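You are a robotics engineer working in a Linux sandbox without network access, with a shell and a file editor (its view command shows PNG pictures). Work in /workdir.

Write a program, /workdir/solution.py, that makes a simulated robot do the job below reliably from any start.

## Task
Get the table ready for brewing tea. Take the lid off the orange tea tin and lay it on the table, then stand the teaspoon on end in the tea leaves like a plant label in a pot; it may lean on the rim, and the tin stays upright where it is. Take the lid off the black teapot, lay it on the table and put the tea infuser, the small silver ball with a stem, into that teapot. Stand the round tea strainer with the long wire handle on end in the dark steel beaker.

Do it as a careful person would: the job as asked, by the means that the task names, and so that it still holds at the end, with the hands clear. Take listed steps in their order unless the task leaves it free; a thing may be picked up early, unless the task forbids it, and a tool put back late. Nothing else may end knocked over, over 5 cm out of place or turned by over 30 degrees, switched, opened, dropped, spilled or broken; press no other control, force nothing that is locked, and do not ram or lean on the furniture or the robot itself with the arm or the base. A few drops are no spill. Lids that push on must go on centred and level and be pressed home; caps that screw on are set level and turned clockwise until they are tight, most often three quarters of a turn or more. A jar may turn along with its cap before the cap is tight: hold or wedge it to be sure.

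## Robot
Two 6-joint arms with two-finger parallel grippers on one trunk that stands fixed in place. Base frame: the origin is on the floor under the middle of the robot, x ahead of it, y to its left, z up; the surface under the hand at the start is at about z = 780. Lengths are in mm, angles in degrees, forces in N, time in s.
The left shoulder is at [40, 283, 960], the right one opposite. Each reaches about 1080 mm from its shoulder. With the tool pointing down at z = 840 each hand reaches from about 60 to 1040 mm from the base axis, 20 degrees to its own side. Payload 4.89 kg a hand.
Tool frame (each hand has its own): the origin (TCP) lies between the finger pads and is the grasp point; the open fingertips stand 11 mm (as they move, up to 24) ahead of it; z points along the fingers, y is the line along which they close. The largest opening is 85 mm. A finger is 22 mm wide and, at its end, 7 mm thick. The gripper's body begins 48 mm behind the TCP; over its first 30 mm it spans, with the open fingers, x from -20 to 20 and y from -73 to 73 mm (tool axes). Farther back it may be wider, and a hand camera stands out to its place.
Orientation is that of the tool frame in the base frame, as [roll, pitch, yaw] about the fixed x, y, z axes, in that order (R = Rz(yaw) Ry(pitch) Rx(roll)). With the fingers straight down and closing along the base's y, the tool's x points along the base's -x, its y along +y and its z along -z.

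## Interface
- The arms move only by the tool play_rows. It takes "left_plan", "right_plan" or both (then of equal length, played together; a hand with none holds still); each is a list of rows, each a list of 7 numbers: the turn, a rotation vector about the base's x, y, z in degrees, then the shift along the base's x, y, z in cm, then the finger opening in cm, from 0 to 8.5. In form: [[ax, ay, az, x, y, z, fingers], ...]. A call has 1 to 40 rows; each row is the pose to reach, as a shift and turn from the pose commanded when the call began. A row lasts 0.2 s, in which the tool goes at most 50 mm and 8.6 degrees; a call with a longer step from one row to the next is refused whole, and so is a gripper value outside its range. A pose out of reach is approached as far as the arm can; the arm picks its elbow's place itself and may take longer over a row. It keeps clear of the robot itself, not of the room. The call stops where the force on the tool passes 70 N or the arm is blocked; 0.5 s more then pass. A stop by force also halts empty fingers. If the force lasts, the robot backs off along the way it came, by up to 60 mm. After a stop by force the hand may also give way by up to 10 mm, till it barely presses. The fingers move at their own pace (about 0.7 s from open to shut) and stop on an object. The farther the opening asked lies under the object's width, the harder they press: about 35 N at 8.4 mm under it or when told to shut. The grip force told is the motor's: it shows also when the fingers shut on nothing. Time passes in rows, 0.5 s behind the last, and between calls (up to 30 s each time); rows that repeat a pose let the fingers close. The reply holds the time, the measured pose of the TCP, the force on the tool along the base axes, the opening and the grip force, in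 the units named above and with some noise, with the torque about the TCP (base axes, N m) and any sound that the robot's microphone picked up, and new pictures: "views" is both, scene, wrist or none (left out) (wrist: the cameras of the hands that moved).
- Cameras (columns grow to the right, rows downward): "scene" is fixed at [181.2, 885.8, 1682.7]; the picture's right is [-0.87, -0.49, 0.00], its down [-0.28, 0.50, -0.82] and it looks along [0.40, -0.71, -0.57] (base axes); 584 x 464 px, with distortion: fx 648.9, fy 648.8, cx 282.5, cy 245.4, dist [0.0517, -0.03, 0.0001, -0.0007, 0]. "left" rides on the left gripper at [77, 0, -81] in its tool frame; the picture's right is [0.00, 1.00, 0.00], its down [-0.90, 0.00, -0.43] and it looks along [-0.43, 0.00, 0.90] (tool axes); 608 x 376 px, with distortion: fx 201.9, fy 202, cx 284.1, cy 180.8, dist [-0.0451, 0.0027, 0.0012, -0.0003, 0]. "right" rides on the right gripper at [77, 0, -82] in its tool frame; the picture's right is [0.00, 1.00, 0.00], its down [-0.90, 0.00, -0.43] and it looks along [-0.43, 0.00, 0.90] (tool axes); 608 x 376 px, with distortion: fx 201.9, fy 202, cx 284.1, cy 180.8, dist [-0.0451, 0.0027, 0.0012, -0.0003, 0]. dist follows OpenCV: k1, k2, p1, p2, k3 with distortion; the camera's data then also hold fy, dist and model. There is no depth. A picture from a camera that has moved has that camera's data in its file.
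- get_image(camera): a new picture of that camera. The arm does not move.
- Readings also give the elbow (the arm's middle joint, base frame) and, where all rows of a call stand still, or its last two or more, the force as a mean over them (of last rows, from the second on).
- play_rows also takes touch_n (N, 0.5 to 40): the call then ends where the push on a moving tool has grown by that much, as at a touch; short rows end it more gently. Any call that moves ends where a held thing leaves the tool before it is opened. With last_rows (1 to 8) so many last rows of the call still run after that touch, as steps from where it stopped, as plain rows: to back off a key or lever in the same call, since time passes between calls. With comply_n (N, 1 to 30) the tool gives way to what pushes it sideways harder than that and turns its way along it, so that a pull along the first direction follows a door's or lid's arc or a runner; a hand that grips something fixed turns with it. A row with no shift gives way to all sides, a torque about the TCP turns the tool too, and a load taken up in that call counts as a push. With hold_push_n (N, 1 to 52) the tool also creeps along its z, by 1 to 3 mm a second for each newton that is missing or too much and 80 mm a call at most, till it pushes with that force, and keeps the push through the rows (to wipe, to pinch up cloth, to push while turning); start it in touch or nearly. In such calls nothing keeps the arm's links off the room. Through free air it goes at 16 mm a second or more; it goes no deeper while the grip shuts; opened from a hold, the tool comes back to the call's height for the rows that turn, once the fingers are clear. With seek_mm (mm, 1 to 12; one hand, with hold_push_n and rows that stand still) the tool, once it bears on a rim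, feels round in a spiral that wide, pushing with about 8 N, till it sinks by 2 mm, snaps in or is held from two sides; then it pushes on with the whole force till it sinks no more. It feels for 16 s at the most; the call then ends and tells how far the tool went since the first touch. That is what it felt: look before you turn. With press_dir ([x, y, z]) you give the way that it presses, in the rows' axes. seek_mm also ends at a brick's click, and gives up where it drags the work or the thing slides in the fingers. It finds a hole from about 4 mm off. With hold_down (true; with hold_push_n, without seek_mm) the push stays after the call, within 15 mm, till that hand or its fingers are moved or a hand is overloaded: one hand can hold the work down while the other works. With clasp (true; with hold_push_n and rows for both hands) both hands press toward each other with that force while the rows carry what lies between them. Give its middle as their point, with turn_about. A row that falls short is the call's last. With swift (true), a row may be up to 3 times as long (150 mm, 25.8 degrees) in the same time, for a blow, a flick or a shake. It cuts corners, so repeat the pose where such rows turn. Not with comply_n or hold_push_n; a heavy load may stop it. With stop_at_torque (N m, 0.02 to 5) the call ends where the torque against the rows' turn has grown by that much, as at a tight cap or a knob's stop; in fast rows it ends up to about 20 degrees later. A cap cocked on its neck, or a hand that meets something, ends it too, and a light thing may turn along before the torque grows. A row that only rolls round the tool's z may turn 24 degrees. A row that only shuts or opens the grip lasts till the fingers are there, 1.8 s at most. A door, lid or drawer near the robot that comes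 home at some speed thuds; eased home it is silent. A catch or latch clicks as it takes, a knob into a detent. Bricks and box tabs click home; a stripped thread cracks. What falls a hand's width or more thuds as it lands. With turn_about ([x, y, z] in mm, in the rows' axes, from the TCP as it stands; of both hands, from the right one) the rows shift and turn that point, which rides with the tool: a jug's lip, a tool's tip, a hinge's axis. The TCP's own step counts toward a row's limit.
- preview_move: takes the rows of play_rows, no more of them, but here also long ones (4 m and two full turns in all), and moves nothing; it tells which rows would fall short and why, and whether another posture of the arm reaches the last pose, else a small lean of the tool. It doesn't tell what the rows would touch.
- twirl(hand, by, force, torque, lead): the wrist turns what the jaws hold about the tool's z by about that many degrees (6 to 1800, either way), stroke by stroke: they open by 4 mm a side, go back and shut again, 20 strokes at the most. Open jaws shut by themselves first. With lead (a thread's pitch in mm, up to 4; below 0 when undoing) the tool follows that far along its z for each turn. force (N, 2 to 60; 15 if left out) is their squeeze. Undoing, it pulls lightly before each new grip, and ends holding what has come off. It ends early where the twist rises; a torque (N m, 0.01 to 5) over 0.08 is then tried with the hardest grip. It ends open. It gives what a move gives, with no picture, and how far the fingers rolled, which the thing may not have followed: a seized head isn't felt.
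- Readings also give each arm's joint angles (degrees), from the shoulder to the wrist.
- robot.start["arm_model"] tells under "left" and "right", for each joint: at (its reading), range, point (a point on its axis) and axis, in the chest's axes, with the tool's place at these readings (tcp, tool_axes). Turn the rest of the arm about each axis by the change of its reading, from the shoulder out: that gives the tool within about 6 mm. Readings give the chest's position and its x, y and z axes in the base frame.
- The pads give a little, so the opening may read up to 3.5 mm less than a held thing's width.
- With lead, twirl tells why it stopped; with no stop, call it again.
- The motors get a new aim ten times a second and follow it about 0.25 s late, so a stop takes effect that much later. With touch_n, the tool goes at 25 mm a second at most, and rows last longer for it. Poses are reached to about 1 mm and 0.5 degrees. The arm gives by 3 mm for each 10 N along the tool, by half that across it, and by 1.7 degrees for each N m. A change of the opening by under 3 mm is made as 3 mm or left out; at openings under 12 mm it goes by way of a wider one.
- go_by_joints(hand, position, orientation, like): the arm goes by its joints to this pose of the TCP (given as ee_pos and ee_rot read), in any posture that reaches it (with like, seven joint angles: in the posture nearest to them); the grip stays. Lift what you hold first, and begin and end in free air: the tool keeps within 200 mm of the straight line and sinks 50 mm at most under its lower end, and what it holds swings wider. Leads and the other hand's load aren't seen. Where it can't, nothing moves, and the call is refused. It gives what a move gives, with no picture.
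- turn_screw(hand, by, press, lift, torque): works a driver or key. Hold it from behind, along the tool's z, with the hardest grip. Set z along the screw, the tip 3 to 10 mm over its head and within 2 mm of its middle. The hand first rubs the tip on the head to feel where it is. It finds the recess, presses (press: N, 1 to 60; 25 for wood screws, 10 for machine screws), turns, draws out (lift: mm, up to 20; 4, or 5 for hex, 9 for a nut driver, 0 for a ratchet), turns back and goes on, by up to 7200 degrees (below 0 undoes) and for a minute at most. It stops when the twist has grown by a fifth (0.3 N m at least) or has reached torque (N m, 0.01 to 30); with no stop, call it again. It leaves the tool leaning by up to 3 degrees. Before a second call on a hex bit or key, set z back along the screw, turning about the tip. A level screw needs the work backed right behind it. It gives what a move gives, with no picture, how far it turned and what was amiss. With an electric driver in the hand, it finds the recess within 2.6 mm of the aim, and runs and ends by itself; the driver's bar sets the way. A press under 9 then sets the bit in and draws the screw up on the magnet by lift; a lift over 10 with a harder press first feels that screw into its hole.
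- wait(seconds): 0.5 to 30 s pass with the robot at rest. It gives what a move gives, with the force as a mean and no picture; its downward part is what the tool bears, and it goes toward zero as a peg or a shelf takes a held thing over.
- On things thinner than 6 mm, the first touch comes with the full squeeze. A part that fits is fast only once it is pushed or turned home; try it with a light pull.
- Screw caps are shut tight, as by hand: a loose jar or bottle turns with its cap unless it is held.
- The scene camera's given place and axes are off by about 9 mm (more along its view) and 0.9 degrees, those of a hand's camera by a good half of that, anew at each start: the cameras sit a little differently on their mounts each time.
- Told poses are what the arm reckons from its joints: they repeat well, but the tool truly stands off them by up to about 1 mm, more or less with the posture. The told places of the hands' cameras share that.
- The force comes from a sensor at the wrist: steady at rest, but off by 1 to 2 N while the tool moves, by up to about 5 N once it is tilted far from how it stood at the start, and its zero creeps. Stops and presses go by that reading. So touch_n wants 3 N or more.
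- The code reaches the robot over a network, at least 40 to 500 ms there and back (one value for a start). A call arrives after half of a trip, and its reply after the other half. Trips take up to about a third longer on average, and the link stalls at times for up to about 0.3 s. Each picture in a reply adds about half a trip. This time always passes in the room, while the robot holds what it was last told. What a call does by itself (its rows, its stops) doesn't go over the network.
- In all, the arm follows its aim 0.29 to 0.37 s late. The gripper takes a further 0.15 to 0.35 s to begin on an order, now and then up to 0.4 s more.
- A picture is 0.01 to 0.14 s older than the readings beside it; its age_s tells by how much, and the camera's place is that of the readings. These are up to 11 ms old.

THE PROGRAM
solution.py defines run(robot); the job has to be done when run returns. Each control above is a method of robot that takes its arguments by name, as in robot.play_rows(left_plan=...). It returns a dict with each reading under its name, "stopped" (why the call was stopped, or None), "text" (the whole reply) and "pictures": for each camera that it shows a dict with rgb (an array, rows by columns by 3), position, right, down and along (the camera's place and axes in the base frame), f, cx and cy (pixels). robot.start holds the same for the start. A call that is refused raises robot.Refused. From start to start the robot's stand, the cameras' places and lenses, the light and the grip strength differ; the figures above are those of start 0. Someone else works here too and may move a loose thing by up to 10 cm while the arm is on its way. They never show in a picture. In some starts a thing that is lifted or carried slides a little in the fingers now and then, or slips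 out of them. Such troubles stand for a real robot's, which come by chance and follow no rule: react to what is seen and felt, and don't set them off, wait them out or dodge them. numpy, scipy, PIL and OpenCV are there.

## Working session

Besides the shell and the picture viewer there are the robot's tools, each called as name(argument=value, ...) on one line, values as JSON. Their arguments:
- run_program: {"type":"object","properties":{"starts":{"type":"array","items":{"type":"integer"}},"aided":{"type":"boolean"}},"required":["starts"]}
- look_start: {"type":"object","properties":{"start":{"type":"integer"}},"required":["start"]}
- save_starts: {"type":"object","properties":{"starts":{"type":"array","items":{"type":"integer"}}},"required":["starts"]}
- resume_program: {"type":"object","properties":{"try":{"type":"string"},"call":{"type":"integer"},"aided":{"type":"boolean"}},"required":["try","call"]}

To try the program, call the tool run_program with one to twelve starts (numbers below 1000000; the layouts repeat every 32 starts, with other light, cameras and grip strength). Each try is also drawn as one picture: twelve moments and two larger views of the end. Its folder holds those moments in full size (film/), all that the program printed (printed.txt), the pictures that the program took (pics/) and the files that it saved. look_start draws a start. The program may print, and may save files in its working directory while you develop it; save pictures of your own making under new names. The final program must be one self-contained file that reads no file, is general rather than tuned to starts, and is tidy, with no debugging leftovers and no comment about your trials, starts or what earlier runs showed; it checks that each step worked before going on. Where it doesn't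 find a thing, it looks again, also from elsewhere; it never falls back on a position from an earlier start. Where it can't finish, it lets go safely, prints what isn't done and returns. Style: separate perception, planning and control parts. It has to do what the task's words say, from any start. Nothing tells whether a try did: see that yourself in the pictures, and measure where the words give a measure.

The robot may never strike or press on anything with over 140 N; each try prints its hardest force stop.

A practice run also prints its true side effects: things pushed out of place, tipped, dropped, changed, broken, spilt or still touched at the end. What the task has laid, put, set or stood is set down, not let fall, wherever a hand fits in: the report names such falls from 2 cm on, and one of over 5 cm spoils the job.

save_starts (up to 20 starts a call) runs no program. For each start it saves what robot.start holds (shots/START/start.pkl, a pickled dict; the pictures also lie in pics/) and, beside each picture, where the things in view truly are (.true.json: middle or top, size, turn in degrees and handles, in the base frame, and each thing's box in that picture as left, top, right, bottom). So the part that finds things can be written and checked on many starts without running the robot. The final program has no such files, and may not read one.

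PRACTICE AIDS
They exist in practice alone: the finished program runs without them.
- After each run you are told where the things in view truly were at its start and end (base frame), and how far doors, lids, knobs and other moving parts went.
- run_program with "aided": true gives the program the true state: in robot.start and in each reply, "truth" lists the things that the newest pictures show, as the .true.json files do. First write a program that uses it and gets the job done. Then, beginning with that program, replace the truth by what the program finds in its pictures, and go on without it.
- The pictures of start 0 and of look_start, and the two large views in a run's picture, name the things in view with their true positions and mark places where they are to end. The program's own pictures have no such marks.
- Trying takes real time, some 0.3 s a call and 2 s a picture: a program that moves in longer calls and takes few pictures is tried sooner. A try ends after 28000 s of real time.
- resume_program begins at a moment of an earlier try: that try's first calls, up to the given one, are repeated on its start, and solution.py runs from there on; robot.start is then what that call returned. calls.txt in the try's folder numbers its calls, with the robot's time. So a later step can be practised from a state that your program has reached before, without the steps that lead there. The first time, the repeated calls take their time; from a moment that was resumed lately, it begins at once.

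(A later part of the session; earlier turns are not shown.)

```bash
cd /workdir/dev; cat src/50_control.py src/60_job.py
```

```text
# =============================================================================
# Control
# =============================================================================

Load = namedtuple("Load", "thing form held taken_at")
Load.__doc__ = """A held thing, its form, its pose in the tool frame and the tool pose that took it."""


class Hand:
    """Plays rows on one arm and keeps its readings."""

    def __init__(self, robot, name):
        self.robot, self.name = robot, name
        self._read(robot.start)
        self.aim = self.pose                  # the pose last commanded
        self.asked = min(self.opening, 85.0)  # the opening last commanded
        self.load = None
        self.release = None                   # among the things: the opening with which to leave them

    def _read(self, reply):
        name = self.name
        self.pose = Pose(np.array(reply[f"{name}_ee_pos"], float),
                         Rotation.from_euler("xyz", reply[f"{name}_ee_rot"], degrees=True).as_matrix())
        self.joints = np.delete(np.array(reply[f"{name}_joint angles"], float), 2)
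        self.opening = float(reply[f"{name}_width"])

    def _check_load(self, stopped):
        if self.load and ("left the tool" in (stopped or "")
                          or self.opening < GRASPS[self.load.thing].least):
            raise Slip(f"the {self.load.thing} slipped out of the fingers")

    def _call(self, poses, **options):
        rows = [[*map(float, turn_vector(pose.R @ self.aim.R.T)),
                 *map(float, (pose.p - self.aim.p) / 10), self.asked / 10] for pose in poses]
        try:
            reply = self.robot.play_rows(**{f"{self.name}_plan": rows}, views="none", **options)
        except self.robot.Refused as refusal:
            raise Trouble(f"a move of the {self.name} hand was refused: {refusal}")
        self._read(reply)
        missed = np.linalg.norm(self.pose.p - poses[-1].p)
        self.aim = self.pose if reply["stopped"] or missed > 1.5 else poses[-1]
        self._check_load(reply["stopped"])
        return reply["stopped"] or ("it fell short" if missed > 12 else None)

    def play(self, poses, **options):
        """Goes through poses a row apart; returns why it stopped, or None."""
        for first in range(0, len(poses), 21):
            rows = poses[first:first + 21]
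            stopped = self._call(straight(self.aim, rows[0], 48, 8.4) + rows[1:] + rows[-1:], **options)
            if stopped:
                return stopped
        return None

    def follow(self, poses):
        """Goes through free air."""
        stopped = self.play(poses)
        if stopped:
            raise Trouble(f"the {self.name} hand stopped on its way: {stopped}")

    def move(self, goal, step=10.0):
        self.follow(straight(self.aim, goal, step, 4.0))

    def feel(self, goal, step=4.0, force=3.0, about=None):
        """Goes slowly to a goal; returns whether something stopped it before."""
        return bool(self.play(straight(self.aim, goal, step, 2.0, about), touch_n=force))

    def fingers(self, opening):
        """Opens or shuts the fingers; returns the opening that they come to."""
        self.asked = float(opening)
        self._call([self.aim] * 3)
        return self.opening

    def picture(self):
        self.aim = self.pose
        return self.robot.get_image(camera=self.name)["pictures"][self.name]


# =============================================================================
# The job
# =============================================================================

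TRIES = 8
AHEAD = standing(700, 0)      # the middle of what both hands reach
SURVEY = ((540, 200, 300, 0, 90), (760, 180, 250, 0, 85), (680, 200, 260, -90, 90), (640, 200, 250, 0, 60),
          (600, 330, 280, 45, 80), (700, 60, 280, -45, 90))   # left hand: x, y, height, heading, slope


class Job:
    """The steps of the job; each goes on from what is seen, so it can be tried again."""

    def __init__(self, robot):
        self.robot = robot
        self.hands = {name: Hand(robot, name) for name in HANDS}
        self.sight = Sight()
        self.places = self.sight.places
        self.plan = Planner(robot.start, self.places, self.hands)
        self.lost = {}        # things that are not where they were, and where to begin to look

    # ----- moving and looking -----

    def go(self, hand, goal):
        hand.follow(self.plan.path(hand.name, goal))

    def rest(self, hand):
        if offset(hand.pose, resting(hand.name)) > 20:
            self.go(hand, resting(hand.name))

    def use(self, name):
        """A hand, with the other one out of its way."""
        self.rest(self.hands[other_hand(name)])
        return self.hands[name]

    def look(self, hand):
        return self.sight.add(hand, hand.picture())

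    def look_at(self, point, distance, heading=0):
        name, pose = self.plan.view(point, distance, heading)
        hand = self.use(name)
        self.go(hand, pose)
        return self.look(hand)

    def survey(self):
        """Looks the table over, learns how the cameras sit, and finds the things."""
        views = {name: [self.sight.add(hand, self.robot.start["pictures"][name])]
                 for name, hand in self.hands.items()}
        for name, side in (("right", -1), ("left", 1)):
            hand = self.use(name)
            for count, (x, y, height, heading, slope) in enumerate(SURVEY, 1):
                self.go(hand, Pose(vec(x, side * y, TABLE + height), aimed(side * heading, slope)))
                views[name].append(self.look(hand))
                if count >= 4:
                    self.sight.mounts[name], agreeing = calibrate(views[name])
                    if agreeing >= 80:
                        break
        views = views["left"][1:] + views["right"][1:]
        missing = [thing for thing in ("tin lid", "beaker", "strainer", "infuser", "teapot lid", "spoon")
                   if not self.sight.find(thing, views, AHEAD, 480, FORMS[thing][:1])]
        for thing in missing:
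            self.hunt(thing, AHEAD, 520)

    def hunt(self, thing, around, radius):
        """Looks for a thing from ever farther round a pose; returns whether two views agree on it."""
        self.places.pop(thing, None)
        points = table_grid(around.p, 220 * (radius // 220), 220).reshape(-1, 3)
        for point in sorted(points[in_work_area(points)], key=lambda point: np.linalg.norm(point - around.p)):
            try:
                views = [self.look_at(point, 270)]
                if self.sight.find(thing, views, Pose(point, around.R), 170):
                    form, pose = self.places[thing]
                    views.append(self.look_at(pose.at(form.look.spots.mean(axis=0)), 190, heading=40))
                    del self.places[thing]
                    if self.sight.find(thing, views, pose, 60):
                        self.lost.pop(thing, None)
                        return True
            except NoRoom:
                self.places.pop(thing, None)
        return False

    def know(self, thing):
        """Makes sure that a thing's place is known."""
        if thing not in self.places and not self.hunt(thing, self.lost.get(thing, AHEAD), 520):
            raise GiveUp(f"the {thing} is nowhere to be seen")

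    def track(self, thing, hand):
        """Measures a thing's place from where a hand is; returns how far it has moved."""
        moved = self.sight.follow(thing, self.look(hand))
        if moved == np.inf:
            self.lost[thing] = self.places[thing].pose
            raise Trouble(f"the {thing} is not where it was")
        return moved

    # ----- taking and letting go -----

    def grip(self, hand, thing, grip):
        """Goes down from over a thing and shuts the fingers on it."""
        grasp = GRASPS[thing]
        hand.release = grasp.opening
        hand.feel((self.places[thing].pose @ grip).shifted(24 * UP), force=4)
        for aside in (0, 2.5, -2.5):
            if self.track(thing, hand) > 8:
                break
            goal = self.places[thing].pose @ grip
            goal = goal.shifted(aside * goal.R[:, 1])
            low = meets_table(goal, grasp.width)
            hand.feel(goal.shifted((hand.pose.p - goal.p) * UP))
            hand.feel(goal.shifted(-3 * low * UP), force=3 if low else 4)
            if hand.pose.p[2] > goal.p[2] + 3:
                hand.move(goal.shifted(24 * UP))
                continue
            if not self.sight.stays(thing, self.look(hand)):
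                break
            if not grasp.least < hand.fingers(0) < grasp.width + 3.5:
                raise Trouble(f"the fingers did not shut on the {thing} as they should")
            form, pose = self.places.pop(thing)
            held = hand.pose.inverse() @ pose
            hand.load = Load(thing, form, held.shifted(held.at(form.head) * (0, -1, 0)), hand.pose)
            return
        raise Trouble(f"the fingers did not get round the {thing}")

    def take(self, thing):
        """Picks a thing up; returns the hand that holds it."""
        for _ in range(TRIES):
            self.know(thing)
            name, grip = self.plan.grip(thing)
            hand = self.use(name)
            hand.asked = GRASPS[thing].opening
            self.go(hand, (self.places[thing].pose @ grip).shifted(HOVER * UP))
            if self.track(thing, hand) <= 8:
                self.grip(hand, thing, grip)
                hand.move(hand.aim.shifted(HOVER * UP))
                return hand
        raise Trouble(f"the {thing} does not stay in one place")

    def let_go(self, hand):
        """Opens a hand and draws it back; returns the pose in which its load was left."""
        left, hand.load = hand.load and hand.pose @ hand.load.held, None
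        hand.fingers(hand.release)
        hand.move(self.plan.retreat(hand.name))
        hand.release = None
        return left

    def set_down(self, hand, pose):
        """Lowers a load at a tool pose until it is borne, and lets go; returns the load's pose."""
        self.go(hand, pose.shifted(35 * UP))
        if not hand.feel(pose.shifted(-8 * UP), force=4) or hand.pose.p[2] > pose.p[2] + 14:
            hand.move(pose.shifted(HOVER * UP))
            raise Trouble(f"the {hand.load.thing} met no table where it was to lie")
        return self.let_go(hand)

    def clear(self):
        """After trouble: puts back what is held and takes the hands away, the upper one first."""
        for hand in sorted(self.hands.values(), key=lambda hand: -hand.pose.p[2]):
            if hand.load:
                thing, form, _, taken_at = hand.load
                hand.release = GRASPS[thing].opening
                left = self.set_down(hand, taken_at)
                self.sight.note(thing, form, standing(*left.p[:2], left.yaw, form.height))
            elif hand.release:
                self.let_go(hand)
            if any(other.release for other in self.hands.values()):
                self.rest(hand)
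        for thing in self.lost:
            self.places.pop(thing, None)

    # ----- the steps -----

    def lay(self, hand):
        """Lays the lid that a hand holds on the table, and sees it lie there."""
        thing = hand.load.thing
        left = self.set_down(hand, self.plan.laying(hand.name, self.sight.is_bare))
        self.sight.note(thing, FORMS[thing][-1], standing(*left.p[:2], left.yaw))
        self.track(thing, hand)

    def open_tin(self):
        """One hand holds the tin while the other pulls its lid off and lays it down."""
        self.know("tin lid")
        if not self.places["tin lid"].form.carrier:
            return self.lay(self.take("tin lid"))
        (holding, hold), (pulling, pull) = self.plan.tin_grips()
        holder, puller = self.hands[holding], self.use(pulling)
        holder.asked = puller.asked = 85.0

        def watched():
            if self.track("tin lid", puller) > 6:
                raise Trouble("the tin has been moved")
            return self.places["tin lid"].pose

        self.go(puller, (self.places["tin lid"].pose @ pull).shifted(HOVER * UP))
        self.go(holder, (watched() @ hold).backed(TIN_APPROACH[0]))
        holder.release = 85
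        for distance in TIN_APPROACH[1:]:
            if holder.feel((watched() @ hold).backed(distance), 5, force=5):
                raise Trouble("the hand met something on its way round the tin")
        watched()
        if abs(holder.fingers(0) - TIN_WIDTH) > 3.5:
            raise Trouble("the fingers did not shut on the tin as they should")
        watched()
        self.grip(puller, "tin lid", pull)
        puller.move(puller.aim.shifted(12 * UP), 2)
        puller.move(puller.aim.shifted((HOVER - 12) * UP))
        self.lay(puller)
        self.rest(puller)
        self.let_go(holder)

    def open_teapot(self):
        self.lay(self.take("teapot lid"))

    def enter(self, hand):
        """Brings a load's foot into its vessel's mouth; returns the poses for the rest of the way."""
        thing, form = hand.load[:2]
        vessel = STANDS[thing].vessel

        def planned():
            return self.plan.standing(hand.name, thing, form, hand.load.held)[1]

        for _ in range(TRIES):
            self.know(vessel)
            self.go(self.use(hand.name), planned().before)
            views = [self.look(hand)]
            moved = self.sight.follow(vessel, views[0])
            if moved == np.inf:
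                self.lost[vessel] = self.places.pop(vessel).pose
            if moved > 8:
                continue
            way, hand.release = planned(), STANDS[thing].opening
            hand.move(way.over, 20)
            held = self.sight.in_hand(hand.load, views + [self.look(hand)])
            if np.linalg.norm(held.at(form.foot) - hand.load.held.at(form.foot)) > STANDS[thing].play:
                hand.load = hand.load._replace(held=held)
            elif hand.feel(way.inside, 5) or not self.sight.stays(vessel, self.look(hand)):
                hand.move(way.over)
            else:
                return way
        raise Trouble(f"the {thing} did not find its way into the {vessel}")

    def is_inside(self, thing):
        """Whether two views from above show a thing standing in its vessel."""
        stand, form = STANDS[thing], FORMS[thing][0]
        vessel = self.places[stand.vessel].pose
        views = [self.look_at(vessel.p + 120 * UP, 190, heading) for heading in (-40, 40)]
        R = Rotation.align_vectors([UP], [unit(form.head - form.foot)])[0].as_matrix()
        return self.sight.stands(thing, form, Pose(vessel.p + stand.floor * UP - R @ form.foot, R), views, 25)

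    def stand(self, thing):
        """Stands a thing on end in its vessel, and sees it stand there."""
        vessel = STANDS[thing].vessel
        self.know(vessel)
        if thing in self.lost and not self.hunt(thing, self.lost[thing], 220) and self.is_inside(thing):
            del self.lost[thing]
            return
        hand = self.take(thing)
        way = self.enter(hand)
        form, foot = hand.load.form, hand.load.held.at(hand.load.form.foot)
        hand.feel(way.down, about=foot)
        if hand.pose.p[2] > way.down.p[2] + 24:
            hand.move(way.over)
            raise Trouble(f"the {thing} does not go down into the {vessel}")
        left = self.let_go(hand)
        if not (self.sight.stands(thing, form, left, [self.look(hand)]) or self.is_inside(thing)):
            self.lost[thing] = left
            raise Trouble(f"the {thing} is not seen standing in the {vessel}")

    def attempt(self, step, *things):
        """Tries a step until it has worked; returns whether it has."""
        for _ in range(TRIES):
            try:
                try:
                    self.clear()
                    step(*things)
                    return True
                except Slip:
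                    for hand in self.hands.values():
                        if hand.load:
                            self.lost[hand.load.thing], hand.load = hand.pose @ hand.load.held, None
                    self.robot.wait(seconds=2)
                    raise
            except Trouble as trouble:
                print(f"Trouble: {trouble}.")
                if isinstance(trouble, GiveUp):
                    break
        return False

    def withdraw(self):
        for hand in sorted(self.hands.values(), key=lambda hand: -hand.pose.p[2]):
            self.rest(hand)


def run(robot):
    job = Job(robot)
    chains = ((("take the lid off the tin", job.open_tin),
               ("stand the teaspoon in the tin", job.stand, "spoon")),
              (("take the lid off the teapot", job.open_teapot),
               ("put the infuser into the teapot", job.stand, "infuser")),
              (("stand the strainer in the beaker", job.stand, "strainer"),))
    ready, undone = job.attempt(job.survey), []
    for chain in chains:
        possible = ready
        for words, *step in chain:
            possible = possible and job.attempt(*step)
            if not possible:
                undone.append(words)
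    job.attempt(job.withdraw)
    print(f"Not done: {'; '.join(undone)}." if undone else "The table is ready for brewing tea.")
```

run_program(starts=[18,20,21,23,25,3,5,8], aided=true)

```text
start 18: the program ran to its end; ended at 267 s after 131 calls; force stops 0; side effects: none; picture: runs/018_start18/film.png
truly, at the start (base frame, mm): tea strainer middle [580.0, 20.0, 804.0], turned 0.0 degrees; beaker top [750.0, 300.0, 784.0], turned -90.0 degrees; tea tin middle [830.0, 150.0, 836.0], turned -90.0 degrees; teaspoon middle [660.0, 180.0, 787.0], turned 90.0 degrees; teapot lid middle [780.0, -150.0, 896.0], turned -90.0 degrees; tea infuser middle [600.0, -150.0, 835.0], turned -90.0 degrees; steel beaker middle [750.0, 300.0, 833.0], turned -90.0 degrees; dark teapot middle [780.0, -147.0, 833.0], turned -90.0 degrees; lid middle [830.0, 150.0, 887.0], turned -90.0 degrees
truly, at the end (base frame, mm): tea strainer middle [732.0, 303.0, 869.0], turned 153.0 degrees; beaker top [750.0, 300.0, 784.0], turned -90.0 degrees; tea tin middle [830.0, 151.0, 836.0], turned -90.0 degrees; teaspoon middle [840.0, 141.0, 855.0], turned 141.0 degrees; tea tin top [830.0, 151.0, 784.0], turned -90.0 degrees; teapot lid middle [660.0, -289.0, 798.0], turned -93.0 degrees; slab table guest end top [870.0, 0.0, 780.0], turned -90.0 degrees; tea infuser middle [781.0, -150.0, 842.0], turned -69.0 degrees; guest teapot top [780.0, -150.0, 787.0], turned -90.0 degrees; steel beaker middle [750.0, 300.0, 833.0], turned -90.0 degrees
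The table is ready for brewing tea.

start 20: the program ran to its end; ended at 250 s after 135 calls; force stops 0; side effects: none; picture: runs/018_start20/film.png
truly, at the start (base frame, mm): tea strainer middle [580.0, 20.0, 804.0], turned 0.0 degrees; beaker top [750.0, 300.0, 784.0], turned -90.0 degrees; tea tin middle [830.0, 150.0, 836.0], turned -90.0 degrees; teaspoon middle [660.0, 180.0, 787.0], turned 90.0 degrees; tea tin top [830.0, 150.0, 784.0], turned -90.0 degrees; teapot lid middle [780.0, -150.0, 896.0], turned -90.0 degrees; slab table guest end top [870.0, 0.0, 780.0], turned -90.0 degrees; tea infuser middle [600.0, -150.0, 835.0], turned -90.0 degrees; dark teapot middle [780.0, -147.0, 833.0], turned -90.0 degrees; steel beaker middle [750.0, 300.0, 833.0], turned -90.0 degrees; lid middle [830.0, 150.0, 887.0], turned -90.0 degrees
truly, at the end (base frame, mm): tea strainer middle [732.0, 304.0, 869.0], turned 166.0 degrees; beaker top [750.0, 300.0, 784.0], turned -90.0 degrees; tea tin middle [830.0, 149.0, 836.0], turned -90.0 degrees; teaspoon middle [841.0, 147.0, 854.0], turned 177.0 degrees; tea tin top [830.0, 149.0, 784.0], turned -90.0 degrees; teapot lid middle [660.0, -269.0, 798.0], turned -93.0 degrees; slab table guest end top [870.0, 0.0, 780.0], turned -90.0 degrees; tea infuser middle [781.0, -148.0, 842.0], turned -74.0 degrees; guest teapot top [780.0, -150.0, 787.0], turned -90.0 degrees; steel beaker middle [750.0, 300.0, 833.0], turned -90.0 degrees
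The table is ready for brewing tea.

start 21: the program ran to its end; ended at 315 s after 135 calls; force stops 0; side effects: none; picture: runs/018_start21/film.png
truly, at the start (base frame, mm): tea strainer middle [580.0, 20.0, 804.0], turned 0.0 degrees; beaker top [750.0, 300.0, 784.0], turned -90.0 degrees; tea tin middle [830.0, 150.0, 836.0], turned -90.0 degrees; teaspoon middle [660.0, 180.0, 787.0], turned 90.0 degrees; tea tin top [830.0, 150.0, 784.0], turned -90.0 degrees; teapot lid middle [780.0, -150.0, 896.0], turned -90.0 degrees; tea infuser middle [600.0, -150.0, 835.0], turned -90.0 degrees; dark teapot middle [780.0, -147.0, 833.0], turned -90.0 degrees; steel beaker middle [750.0, 300.0, 833.0], turned -90.0 degrees
truly, at the end (base frame, mm): tea strainer middle [733.0, 302.0, 869.0], turned 170.0 degrees; beaker top [750.0, 300.0, 784.0], turned -90.0 degrees; tea tin middle [830.0, 147.0, 836.0], turned -89.0 degrees; teaspoon middle [841.0, 149.0, 853.0], turned -179.0 degrees; tea tin top [830.0, 147.0, 784.0], turned -89.0 degrees; teapot lid middle [660.0, -291.0, 798.0], turned -84.0 degrees; slab table guest end top [870.0, 0.0, 780.0], turned -90.0 degrees; tea infuser middle [780.0, -150.0, 842.0], turned -70.0 degrees; guest teapot top [780.0, -150.0, 787.0], turned -90.0 degrees; steel beaker middle [750.0, 300.0, 833.0], turned -90.0 degrees
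The table is ready for brewing tea.

start 23: the program ran to its end; ended at 298 s after 153 calls; force stops 0; side effects: none; picture: runs/018_start23/film.png
truly, at the start (base frame, mm): tea strainer middle [580.0, 20.0, 804.0], turned 0.0 degrees; beaker top [750.0, 300.0, 784.0], turned -90.0 degrees; tea tin middle [830.0, 150.0, 836.0], turned -90.0 degrees; teaspoon middle [660.0, 180.0, 787.0], turned 90.0 degrees; tea tin top [830.0, 150.0, 784.0], turned -90.0 degrees; teapot lid middle [780.0, -150.0, 896.0], turned -90.0 degrees; slab table guest end top [870.0, 0.0, 780.0], turned -90.0 degrees; tea infuser middle [600.0, -150.0, 835.0], turned -90.0 degrees; dark teapot middle [780.0, -147.0, 833.0], turned -90.0 degrees
truly, at the end (base frame, mm): tea strainer middle [722.0, 303.0, 875.0], turned 159.0 degrees; beaker top [750.0, 300.0, 784.0], turned -90.0 degrees; tea tin middle [830.0, 149.0, 836.0], turned -90.0 degrees; teaspoon middle [843.0, 144.0, 851.0], turned 172.0 degrees; tea tin top [830.0, 149.0, 784.0], turned -90.0 degrees; teapot lid middle [661.0, -291.0, 798.0], turned -90.0 degrees; slab table guest end top [870.0, 0.0, 780.0], turned -90.0 degrees; tea infuser middle [779.0, -151.0, 842.0], turned -69.0 degrees; guest teapot top [780.0, -150.0, 787.0], turned -90.0 degrees; steel beaker middle [750.0, 300.0, 833.0], turned -90.0 degrees
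Trouble: the fingers did not get round the spoon.
Trouble: the spoon slipped out of the fingers.
The table is ready for brewing tea.

start 25: the program ran to its end; ended at 273 s after 131 calls; force stops 0; side effects: none; picture: runs/018_start25/film.png
truly, at the start (base frame, mm): tea strainer middle [580.0, 20.0, 804.0], turned 0.0 degrees; beaker top [750.0, 300.0, 784.0], turned -90.0 degrees; tea tin middle [830.0, 150.0, 836.0], turned -90.0 degrees; teaspoon middle [660.0, 180.0, 787.0], turned 90.0 degrees; teapot lid middle [780.0, -150.0, 896.0], turned -90.0 degrees; slab table guest end top [870.0, 0.0, 780.0], turned -90.0 degrees; tea infuser middle [600.0, -150.0, 835.0], turned -90.0 degrees; dark teapot middle [780.0, -147.0, 833.0], turned -90.0 degrees; steel beaker middle [750.0, 300.0, 833.0], turned -90.0 degrees; lid middle [830.0, 150.0, 887.0], turned -90.0 degrees
truly, at the end (base frame, mm): tea strainer middle [733.0, 304.0, 869.0], turned 164.0 degrees; beaker top [750.0, 300.0, 784.0], turned -90.0 degrees; tea tin middle [830.0, 150.0, 836.0], turned -90.0 degrees; teaspoon middle [841.0, 137.0, 850.0], turned 142.0 degrees; tea tin top [830.0, 150.0, 784.0], turned -90.0 degrees; teapot lid middle [660.0, -270.0, 798.0], turned -90.0 degrees; slab table guest end top [870.0, 0.0, 780.0], turned -90.0 degrees; tea infuser middle [779.0, -150.0, 842.0], turned -75.0 degrees; guest teapot top [780.0, -150.0, 787.0], turned -90.0 degrees; steel beaker middle [750.0, 300.0, 833.0], turned -90.0 degrees
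The table is ready for brewing tea.

start 3: the program ran to its end; ended at 265 s after 132 calls; force stops 0; side effects: none; picture: runs/018_start3/film.png
truly, at the start (base frame, mm): tea strainer middle [630.0, 20.0, 804.0], turned 0.0 degrees; beaker top [800.0, 300.0, 784.0], turned -90.0 degrees; tea tin middle [880.0, 150.0, 836.0], turned -90.0 degrees; teaspoon middle [710.0, 180.0, 787.0], turned 90.0 degrees; tea tin top [880.0, 150.0, 784.0], turned -90.0 degrees; teapot lid middle [830.0, -150.0, 896.0], turned -90.0 degrees; slab table guest end top [920.0, 0.0, 780.0], turned -90.0 degrees; tea infuser middle [650.0, -150.0, 835.0], turned -90.0 degrees; steel beaker middle [800.0, 300.0, 833.0], turned -90.0 degrees; lid middle [880.0, 150.0, 887.0], turned -90.0 degrees
truly, at the end (base frame, mm): tea strainer middle [782.0, 302.0, 869.0], turned 162.0 degrees; beaker top [800.0, 300.0, 784.0], turned -90.0 degrees; tea tin middle [880.0, 150.0, 836.0], turned -90.0 degrees; teaspoon middle [893.0, 135.0, 855.0], turned 140.0 degrees; tea tin top [880.0, 150.0, 784.0], turned -90.0 degrees; teapot lid middle [710.0, -310.0, 798.0], turned -90.0 degrees; slab table guest end top [920.0, 0.0, 780.0], turned -90.0 degrees; tea infuser middle [831.0, -150.0, 842.0], turned -71.0 degrees; guest teapot top [830.0, -150.0, 787.0], turned -90.0 degrees
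The table is ready for brewing tea.

start 5: the program ran to its end; ended at 290 s after 152 calls; force stops 0; side effects: none; picture: runs/018_start5/film.png
truly, at the start (base frame, mm): tea strainer middle [580.0, 20.0, 804.0], turned 0.0 degrees; beaker top [750.0, 300.0, 784.0], turned -90.0 degrees; tea tin middle [830.0, 150.0, 836.0], turned -90.0 degrees; teaspoon middle [660.0, 180.0, 787.0], turned 90.0 degrees; tea tin top [830.0, 150.0, 784.0], turned -90.0 degrees; teapot lid middle [780.0, -150.0, 896.0], turned -90.0 degrees; slab table guest end top [870.0, 0.0, 780.0], turned -90.0 degrees; tea infuser middle [600.0, -150.0, 835.0], turned -90.0 degrees; steel beaker middle [750.0, 300.0, 833.0], turned -90.0 degrees; dark teapot middle [780.0, -147.0, 833.0], turned -90.0 degrees; lid middle [830.0, 150.0, 887.0], turned -90.0 degrees
truly, at the end (base frame, mm): tea strainer middle [733.0, 301.0, 869.0], turned 174.0 degrees; beaker top [750.0, 300.0, 784.0], turned -90.0 degrees; tea tin middle [830.0, 150.0, 836.0], turned -90.0 degrees; teaspoon middle [842.0, 138.0, 847.0], turned 121.0 degrees; tea tin top [830.0, 150.0, 784.0], turned -90.0 degrees; teapot lid middle [661.0, -271.0, 798.0], turned -90.0 degrees; slab table guest end top [870.0, 0.0, 780.0], turned -90.0 degrees; tea infuser middle [780.0, -149.0, 842.0], turned -61.0 degrees; guest teapot top [780.0, -150.0, 787.0], turned -90.0 degrees; steel beaker middle [750.0, 300.0, 833.0], turned -90.0 degrees
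Trouble: the spoon slipped out of the fingers.
The table is ready for brewing tea.

start 8: the program ran to its end; ended at 304 s after 135 calls; force stops 0; side effects: none; picture: runs/018_start8/film.png
truly, at the start (base frame, mm): tea strainer middle [580.0, 20.0, 804.0], turned 0.0 degrees; beaker top [750.0, 300.0, 784.0], turned -90.0 degrees; tea tin middle [830.0, 150.0, 836.0], turned -90.0 degrees; teaspoon middle [660.0, 180.0, 787.0], turned 90.0 degrees; teapot lid middle [780.0, -150.0, 896.0], turned -90.0 degrees; slab table guest end top [870.0, 0.0, 780.0], turned -90.0 degrees; tea infuser middle [600.0, -150.0, 835.0], turned -90.0 degrees; steel beaker middle [750.0, 300.0, 833.0], turned -90.0 degrees; lid middle [830.0, 150.0, 887.0], turned -90.0 degrees
truly, at the end (base frame, mm): tea strainer middle [733.0, 303.0, 869.0], turned 167.0 degrees; beaker top [750.0, 300.0, 784.0], turned -90.0 degrees; tea tin middle [830.0, 150.0, 836.0], turned -90.0 degrees; teaspoon middle [844.0, 142.0, 855.0], turned 148.0 degrees; tea tin top [830.0, 150.0, 784.0], turned -90.0 degrees; teapot lid middle [661.0, -291.0, 798.0], turned -95.0 degrees; slab table guest end top [870.0, 0.0, 780.0], turned -90.0 degrees; tea infuser middle [777.0, -150.0, 842.0], turned -70.0 degrees; guest teapot top [780.0, -150.0, 787.0], turned -90.0 degrees; steel beaker middle [750.0, 300.0, 833.0], turned -90.0 degrees
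The table is ready for brewing tea.
```

View /workdir/runs/018_start23/film.png

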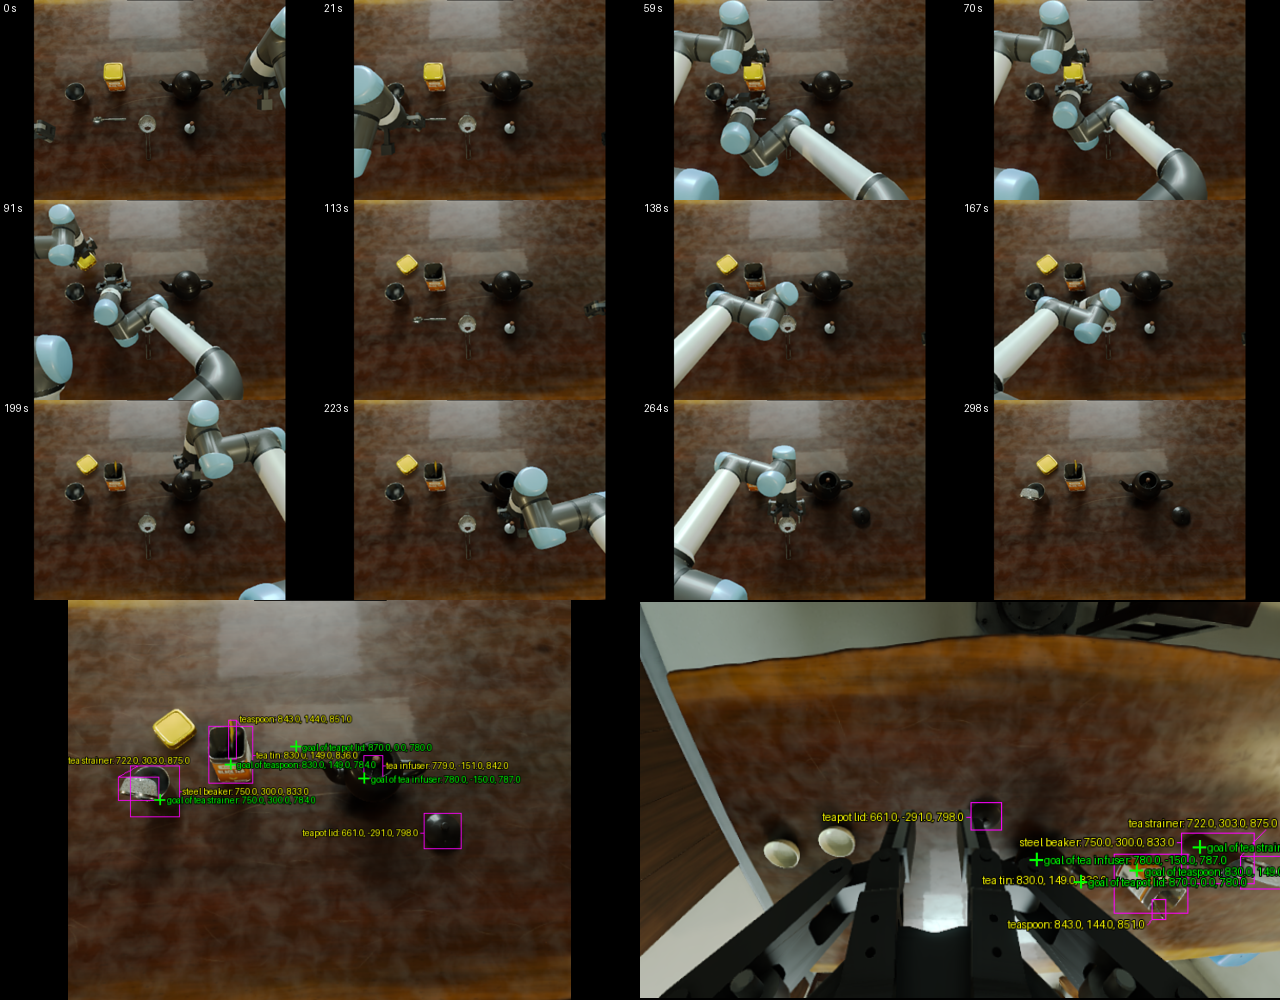

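```bash
cd /workdir/dev; python carries.py 018; cd ../runs; for r in 018_*; do echo == $r; grep -E "^END" $r/log.txt | grep -E "spoon|strainer|infuser|'lid'" | cut -c1-260; grep -E "in_hand|stands" $r/log.txt | cut -c1-140; done
```

```text
018_start18
   tin lid    w81.5 t89+12 calls 5 down+1.6 
   spoon      w8.0 t132+24 calls 8 [-1.9  0.2 -0.4] 
   teapot lid w17.8 t175+10 calls 4 down-0.7 
   infuser    w16.1 t199+19 calls 7 [-0.1 -0.1 -0.4] 
   strainer   w64.4 t239+21 calls 7 [-0.6 -1.   0.1] 
018_start20
   tin lid    w81.5 t80+11 calls 5 down+2.9 
   spoon      w8.0 t120+26 calls 10 [-1.7 -0.3 -1.3] [ 2.6 -0.2 -3.1] 
   teapot lid w17.8 t166+10 calls 4 down-0.8 
   infuser    w16.1 t188+18 calls 7 [-0.1  0.1 -0.7] 
   strainer   w64.4 t225+19 calls 7 [ 4.4 -0.2 -0.9] 
018_start21
   tin lid    w82.0 t101+13 calls 5 down+2.1 
   spoon      w8.1 t150+34 calls 10 [-2.4  0.7 -0.5] [ 0.5  0.  -2.9] 
   teapot lid w17.9 t208+12 calls 4 down+0.0 
   infuser    w16.0 t236+22 calls 7 [ 0.6  0.5 -0.2] 
   strainer   w64.4 t283+24 calls 7 [0.  0.2 1.4] 
018_start23
   tin lid    w82.1 t84+12 calls 5 down+1.9 
   spoon      w8.0 t136+3 calls 2  SLIP dz 128 stand/enter/go w0.0 ['3']/22
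   spoon      w8.0 t167+22 calls 7 [ 2.4 -0.2  1.7] 
   teapot lid w17.9 t208+10 calls 4 down-0.3 
   infuser    w16.0 t231+19 calls 7 [ 1.1  0.3 -0.4] 
   strainer   w64.2 t270+21 calls 7 [-0.7 -0.8 -0.3] 
018_start25
   tin lid    w82.1 t89+12 calls 5 down+3.0 
   spoon      w8.1 t134+25 calls 8 [ 2.3 -0.7  0.4] 
   teapot lid w18.0 t179+10 calls 4 down-0.1 
   infuser    w15.9 t203+20 calls 7 [ 1.2  0.1 -0.8] 
   strainer   w64.4 t244+22 calls 7 [ 1.1 -1.5 -0.8] 
018_start3
   tin lid    w81.6 t88+11 calls 5 down+4.2 
   spoon      w7.9 t131+24 calls 8 [-0.7 -0.7  0.1] 
   teapot lid w18.0 t174+10 calls 4 down-0.2 
   infuser    w16.1 t198+19 calls 7 [ 0.1 -0.4 -0.3] 
   strainer   w64.5 t237+21 calls 7 [ 1.1 -0.6  1.8] [ 3.6 -0.4 -2.2] 
018_start5
   tin lid    w81.9 t84+11 calls 5 down+10.9 
   spoon      w7.6 t125+2 calls 1  SLIP dz 49 stand/take/move w0.0 ['6']/6
   spoon      w8.0 t156+21 calls 7 [1.6 3.2 2.9] 
   teapot lid w18.1 t202+10 calls 4 down-0.3 
   infuser    w16.0 t225+18 calls 7 [ 0.4  1.2 -0.8] 
   strainer   w64.5 t264+20 calls 7 [ 1.9  0.3 -0.6] 
018_start8
   tin lid    w81.5 t98+13 calls 5 down+2.5 
   spoon      w8.0 t147+27 calls 8 [0.7 0.2 0. ] 
   teapot lid w18.0 t196+12 calls 4 down-1.7 
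   infuser    w16.0 t223+26 calls 9 [1.1 0.  0.2] [ 1.6  2.1 -6.8] 
   strainer   w64.5 t273+23 calls 7 [-1.  -1.1  0.3] 
== 018_start18
END {'name': 'tea strainer', 'centre': [732.0, 303.0, 869.0], 'size': [184.0, 65.0, 47.0], 'yaw': 153.0, 'tilt': 104, 'foot_top_z': [773.0, 965.0], 'handles': [[750.0, 296.0, 832.0]]}
END {'name': 'teaspoon', 'centre': [840.0, 141.0, 855.0], 'size': [140.0, 29.0, 14.0], 'yaw': 141.0, 'tilt': 65, 'foot_top_z': [787.0, 922.0], 'handles': [[847.0, 135.0, 872.0]]}
END {'name': 'tea infuser', 'centre': [781.0, -150.0, 842.0], 'size': [42.0, 42.0, 110.0], 'yaw': -69.0, 'tilt': 0, 'foot_top_z': [787.0, 897.0]}
END {'name': 'lid', 'centre': [909.0, 292.0, 789.0], 'size': [82.0, 82.0, 18.0], 'yaw': -49.0, 'tilt': 0, 'foot_top_z': [780.0, 798.0]}
   in_hand spoon dfoot [ 5.5 -0.3 -1.7] fit [0.61] cerr [ 7.1 -0.9 -3. ]
   stands spoon True 0.67 {'name': 'teaspoon', 'centre': [844.0, 145.0, 859.0], 'size': [140.0, 29.0, 14.0], 'yaw': 153.0, 'tilt': 66, 'foot
   in_hand infuser dfoot [ 1.6  1.4 -3.5] fit [0.74] cerr [ 2.   1.6 -3.4]
   stands infuser True 0.58 {'name': 'tea infuser', 'centre': [781.0, -150.0, 842.0], 'size': [42.0, 42.0, 110.0], 'yaw': -69.0, 'tilt': 0, 
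   in_hand strainer dfoot [-1.4 -1.   0.1] fit [0.67] cerr [-2.2 -0.4 -0.1]
   stands strainer True 0.57 {'name': 'tea strainer', 'centre': [732.0, 303.0, 869.0], 'size': [184.0, 65.0, 47.0], 'yaw': 153.0, 'tilt': 10
== 018_start20
END {'name': 'tea strainer', 'centre': [732.0, 304.0, 869.0], 'size': [184.0, 65.0, 47.0], 'yaw': 166.0, 'tilt': 103, 'foot_top_z': [774.0, 964.0], 'handles': [[750.0, 299.0, 832.0]]}
END {'name': 'teaspoon', 'centre': [841.0, 147.0, 854.0], 'size': [140.0, 29.0, 14.0], 'yaw': 177.0, 'tilt': 67, 'foot_top_z': [787.0, 921.0], 'handles': [[849.0, 147.0, 872.0]]}
END {'name': 'tea infuser', 'centre': [781.0, -148.0, 842.0], 'size': [42.0, 42.0, 110.0], 'yaw': -74.0, 'tilt': 0, 'foot_top_z': [787.0, 897.0]}
END {'name': 'lid', 'centre': [910.0, 290.0, 789.0], 'size': [82.0, 82.0, 18.0], 'yaw': -49.0, 'tilt': 0, 'foot_top_z': [780.0, 798.0]}
   in_hand spoon dfoot [14.4 -4.   3.5] fit [0.72] cerr [ 4.  -0.7  0.3]
   in_hand spoon dfoot [ 0.1 -0.3 -1.6] fit [0.65] cerr [ 5.8 -0.7 -1.9]
   stands spoon True 0.7 {'name': 'teaspoon', 'centre': [842.0, 148.0, 857.0], 'size': [140.0, 29.0, 14.0], 'yaw': 177.0, 'tilt': 67, 'foot_
   in_hand infuser dfoot [ 0.6  0.5 -0.8] fit [0.68] cerr [ 0.4  0.1 -1.8]
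   stands infuser True 0.54 {'name': 'tea infuser', 'centre': [781.0, -148.0, 842.0], 'size': [42.0, 42.0, 110.0], 'yaw': -74.0, 'tilt': 0, 
   in_hand strainer dfoot [-0.4  0.3 -4.8] fit [0.76] cerr [-0.3  0.3 -2.6]
   stands strainer True 0.54 {'name': 'tea strainer', 'centre': [732.0, 304.0, 869.0], 'size': [184.0, 65.0, 47.0], 'yaw': 166.0, 'tilt': 10
== 018_start21
END {'name': 'tea strainer', 'centre': [733.0, 302.0, 869.0], 'size': [184.0, 65.0, 47.0], 'yaw': 170.0, 'tilt': 104, 'foot_top_z': [773.0, 964.0], 'handles': [[751.0, 299.0, 832.0]]}
END {'name': 'teaspoon', 'centre': [841.0, 149.0, 853.0], 'size': [140.0, 29.0, 14.0], 'yaw': -179.0, 'tilt': 68, 'foot_top_z': [785.0, 921.0], 'handles': [[848.0, 149.0, 871.0]]}
END {'name': 'tea infuser', 'centre': [780.0, -150.0, 842.0], 'size': [42.0, 42.0, 110.0], 'yaw': -70.0, 'tilt': 0, 'foot_top_z': [787.0, 897.0]}
END {'name': 'lid', 'centre': [911.0, 305.0, 789.0], 'size': [82.0, 82.0, 18.0], 'yaw': -50.0, 'tilt': 0, 'foot_top_z': [780.0, 798.0]}
   in_hand spoon dfoot [16.1 -5.   2.4] fit [0.72] cerr [ 2.8 -1.4 -0.8]
   in_hand spoon dfoot [-1.  -0.2  0.3] fit [0.68] cerr [ 3.9 -0.7 -1.6]
   stands spoon True 0.68 {'name': 'teaspoon', 'centre': [841.0, 149.0, 854.0], 'size': [140.0, 29.0, 14.0], 'yaw': -180.0, 'tilt': 68, 'foo
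   in_hand infuser dfoot [ 1.3  0.8 -4.2] fit [0.76] cerr [ 2.   0.8 -4.4]
   stands infuser True 0.61 {'name': 'tea infuser', 'centre': [780.0, -150.0, 842.0], 'size': [42.0, 42.0, 110.0], 'yaw': -70.0, 'tilt': 0, 
   in_hand strainer dfoot [-6.4  0.9  9.7] fit [0.64] cerr [-3.7  0.5 10.6]
   stands strainer True 0.54 {'name': 'tea strainer', 'centre': [733.0, 302.0, 869.0], 'size': [184.0, 65.0, 47.0], 'yaw': 170.0, 'tilt': 10
== 018_start23
END {'name': 'tea strainer', 'centre': [722.0, 303.0, 875.0], 'size': [184.0, 65.0, 47.0], 'yaw': 159.0, 'tilt': 93, 'foot_top_z': [781.0, 969.0], 'handles': [[733.0, 301.0, 835.0]]}
END {'name': 'teaspoon', 'centre': [843.0, 144.0, 851.0], 'size': [140.0, 29.0, 14.0], 'yaw': 172.0, 'tilt': 72, 'foot_top_z': [782.0, 920.0], 'handles': [[849.0, 143.0, 869.0]]}
END {'name': 'tea infuser', 'centre': [779.0, -151.0, 842.0], 'size': [42.0, 42.0, 110.0], 'yaw': -69.0, 'tilt': 0, 'foot_top_z': [787.0, 897.0]}
END {'name': 'lid', 'centre': [930.0, 288.0, 789.0], 'size': [82.0, 82.0, 18.0], 'yaw': -49.0, 'tilt': 0, 'foot_top_z': [780.0, 798.0]}
   in_hand spoon dfoot [ 9.2 -1.5 -5.8] fit [0.54] cerr [ 6.5 -1.2 -3.3]
   stands spoon True 0.76 {'name': 'teaspoon', 'centre': [844.0, 144.0, 852.0], 'size': [140.0, 29.0, 14.0], 'yaw': 175.0, 'tilt': 72, 'foot
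   in_hand infuser dfoot [ 1.1 -0.1 -4. ] fit [0.72] cerr [ 1.9  0.4 -4.2]
   stands infuser True 0.62 {'name': 'tea infuser', 'centre': [779.0, -151.0, 842.0], 'size': [42.0, 42.0, 110.0], 'yaw': -69.0, 'tilt': 0, 
   in_hand strainer dfoot [-0.3 -1.5 -0. ] fit [0.58] cerr [-0.7 -0.6 -0.1]
   stands strainer True 0.69 {'name': 'tea strainer', 'centre': [722.0, 303.0, 875.0], 'size': [184.0, 65.0, 47.0], 'yaw': 159.0, 'tilt': 93
== 018_start25
END {'name': 'tea strainer', 'centre': [733.0, 304.0, 869.0], 'size': [184.0, 65.0, 47.0], 'yaw': 164.0, 'tilt': 104, 'foot_top_z': [774.0, 964.0], 'handles': [[751.0, 299.0, 832.0]]}
END {'name': 'teaspoon', 'centre': [841.0, 137.0, 850.0], 'size': [140.0, 29.0, 14.0], 'yaw': 142.0, 'tilt': 72, 'foot_top_z': [781.0, 920.0], 'handles': [[847.0, 133.0, 868.0]]}
END {'name': 'tea infuser', 'centre': [779.0, -150.0, 842.0], 'size': [42.0, 42.0, 110.0], 'yaw': -75.0, 'tilt': 0, 'foot_top_z': [787.0, 897.0]}
END {'name': 'lid', 'centre': [929.0, 291.0, 789.0], 'size': [82.0, 82.0, 18.0], 'yaw': -50.0, 'tilt': 0, 'foot_top_z': [780.0, 798.0]}
   in_hand spoon dfoot [-1.   1.7 -0. ] fit [0.65] cerr [1.1 1.3 1.9]
   stands spoon True 0.46 {'name': 'teaspoon', 'centre': [844.0, 140.0, 853.0], 'size': [140.0, 29.0, 14.0], 'yaw': 150.0, 'tilt': 71, 'foot
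   in_hand infuser dfoot [ 0.3 -0.1 -0.5] fit [0.75] cerr [ 2.2  0.2 -1.4]
   stands infuser True 0.59 {'name': 'tea infuser', 'centre': [779.0, -150.0, 842.0], 'size': [42.0, 42.0, 110.0], 'yaw': -75.0, 'tilt': 0, 
   in_hand strainer dfoot [-2.2 -0.9 -3.5] fit [0.72] cerr [-4.   0.9 -3. ]
   stands strainer True 0.54 {'name': 'tea strainer', 'centre': [733.0, 304.0, 869.0], 'size': [184.0, 65.0, 47.0], 'yaw': 164.0, 'tilt': 10
== 018_start3
END {'name': 'tea strainer', 'centre': [782.0, 302.0, 869.0], 'size': [184.0, 65.0, 47.0], 'yaw': 162.0, 'tilt': 103, 'foot_top_z': [773.0, 965.0], 'handles': [[800.0, 297.0, 832.0]]}
END {'name': 'teaspoon', 'centre': [893.0, 135.0, 855.0], 'size': [140.0, 29.0, 14.0], 'yaw': 140.0, 'tilt': 71, 'foot_top_z': [785.0, 924.0], 'handles': [[899.0, 130.0, 873.0]]}
END {'name': 'tea infuser', 'centre': [831.0, -150.0, 842.0], 'size': [42.0, 42.0, 110.0], 'yaw': -71.0, 'tilt': 0, 'foot_top_z': [787.0, 897.0]}
END {'name': 'lid', 'centre': [960.0, 350.0, 789.0], 'size': [82.0, 82.0, 18.0], 'yaw': -50.0, 'tilt': 0, 'foot_top_z': [780.0, 798.0]}
   in_hand spoon dfoot [1.4 0.8 2.1] fit [0.64] cerr [2.4 0.7 1.4]
   stands spoon True 0.55 {'name': 'teaspoon', 'centre': [895.0, 137.0, 858.0], 'size': [140.0, 29.0, 14.0], 'yaw': 147.0, 'tilt': 70, 'foot
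   in_hand infuser dfoot [ 0.6 -0.3 -1.2] fit [0.71] cerr [ 0.2 -0.  -1.4]
   stands infuser True 0.59 {'name': 'tea infuser', 'centre': [831.0, -150.0, 842.0], 'size': [42.0, 42.0, 110.0], 'yaw': -71.0, 'tilt': 0, 
   in_hand strainer dfoot [-5.7  0.5  2. ] fit [0.67] cerr [-2.1  0.2  2.9]
   stands strainer True 0.5 {'name': 'tea strainer', 'centre': [782.0, 302.0, 869.0], 'size': [184.0, 65.0, 47.0], 'yaw': 162.0, 'tilt': 103
== 018_start5
END {'name': 'tea strainer', 'centre': [733.0, 301.0, 869.0], 'size': [184.0, 65.0, 47.0], 'yaw': 174.0, 'tilt': 104, 'foot_top_z': [773.0, 964.0], 'handles': [[751.0, 300.0, 832.0]]}
END {'name': 'teaspoon', 'centre': [842.0, 138.0, 847.0], 'size': [140.0, 29.0, 14.0], 'yaw': 121.0, 'tilt': 115, 'foot_top_z': [780.0, 915.0], 'handles': [[847.0, 130.0, 864.0]]}
END {'name': 'tea infuser', 'centre': [780.0, -149.0, 842.0], 'size': [42.0, 42.0, 110.0], 'yaw': -61.0, 'tilt': 0, 'foot_top_z': [787.0, 897.0]}
END {'name': 'lid', 'centre': [910.0, 291.0, 789.0], 'size': [82.0, 82.0, 18.0], 'yaw': -52.0, 'tilt': 0, 'foot_top_z': [780.0, 798.0]}
   in_hand spoon dfoot [0. 0. 0.] fit [0.21] cerr [-1.2 -3.4  2.9]
   stands spoon False  {'name': 'teaspoon', 'centre': [843.0, 137.0, 849.0], 'size': [140.0, 29.0, 14.0], 'yaw': 120.0, 'tilt': 114, 'foot_t
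   stands spoon True 0.61 {'name': 'teaspoon', 'centre': [842.0, 137.0, 849.0], 'size': [140.0, 29.0, 14.0], 'yaw': 120.0, 'tilt': 115, 'foo
   in_hand infuser dfoot [ 1.2  0.5 -3.5] fit [0.7] cerr [ 1.6 -0.4 -4.6]
   stands infuser True 0.58 {'name': 'tea infuser', 'centre': [780.0, -149.0, 842.0], 'size': [42.0, 42.0, 110.0], 'yaw': -61.0, 'tilt': 0, 
   in_hand strainer dfoot [-2.3  1.2 -0.5] fit [0.74] cerr [-5.1  0.8 -0. ]
   stands strainer True 0.52 {'name': 'tea strainer', 'centre': [733.0, 301.0, 869.0], 'size': [184.0, 65.0, 47.0], 'yaw': 174.0, 'tilt': 10
== 018_start8
END {'name': 'tea strainer', 'centre': [733.0, 303.0, 869.0], 'size': [184.0, 65.0, 47.0], 'yaw': 167.0, 'tilt': 104, 'foot_top_z': [773.0, 964.0], 'handles': [[751.0, 299.0, 832.0]]}
END {'name': 'teaspoon', 'centre': [844.0, 142.0, 855.0], 'size': [140.0, 29.0, 14.0], 'yaw': 148.0, 'tilt': 68, 'foot_top_z': [787.0, 924.0], 'handles': [[850.0, 138.0, 873.0]]}
END {'name': 'tea infuser', 'centre': [777.0, -150.0, 842.0], 'size': [42.0, 42.0, 110.0], 'yaw': -70.0, 'tilt': 0, 'foot_top_z': [787.0, 897.0]}
END {'name': 'lid', 'centre': [910.0, 309.0, 789.0], 'size': [82.0, 82.0, 18.0], 'yaw': -50.0, 'tilt': 0, 'foot_top_z': [780.0, 798.0]}
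   in_hand spoon dfoot [ 1.2  0.7 -1.7] fit [0.69] cerr [ 6.9 -0.8 -1.3]
   stands spoon True 0.72 {'name': 'teaspoon', 'centre': [845.0, 142.0, 858.0], 'size': [140.0, 29.0, 14.0], 'yaw': 151.0, 'tilt': 68, 'foot
   in_hand infuser dfoot [ 4.9  0.5 -6.2] fit [0.7] cerr [ 2.3 -0.1 -6.8]
   in_hand infuser dfoot [0.2 0.3 0.2] fit [0.73] cerr [ 1.2 -0.9 -6.9]
   stands infuser True 0.56 {'name': 'tea infuser', 'centre': [777.0, -150.0, 842.0], 'size': [42.0, 42.0, 110.0], 'yaw': -70.0, 'tilt': 0, 
   in_hand strainer dfoot [-3.6 -0.4  3.9] fit [0.6] cerr [-4.9 -0.3  2.2]
   stands strainer True 0.54 {'name': 'tea strainer', 'centre': [733.0, 303.0, 869.0], 'size': [184.0, 65.0, 47.0], 'yaw': 167.0, 'tilt': 10
```

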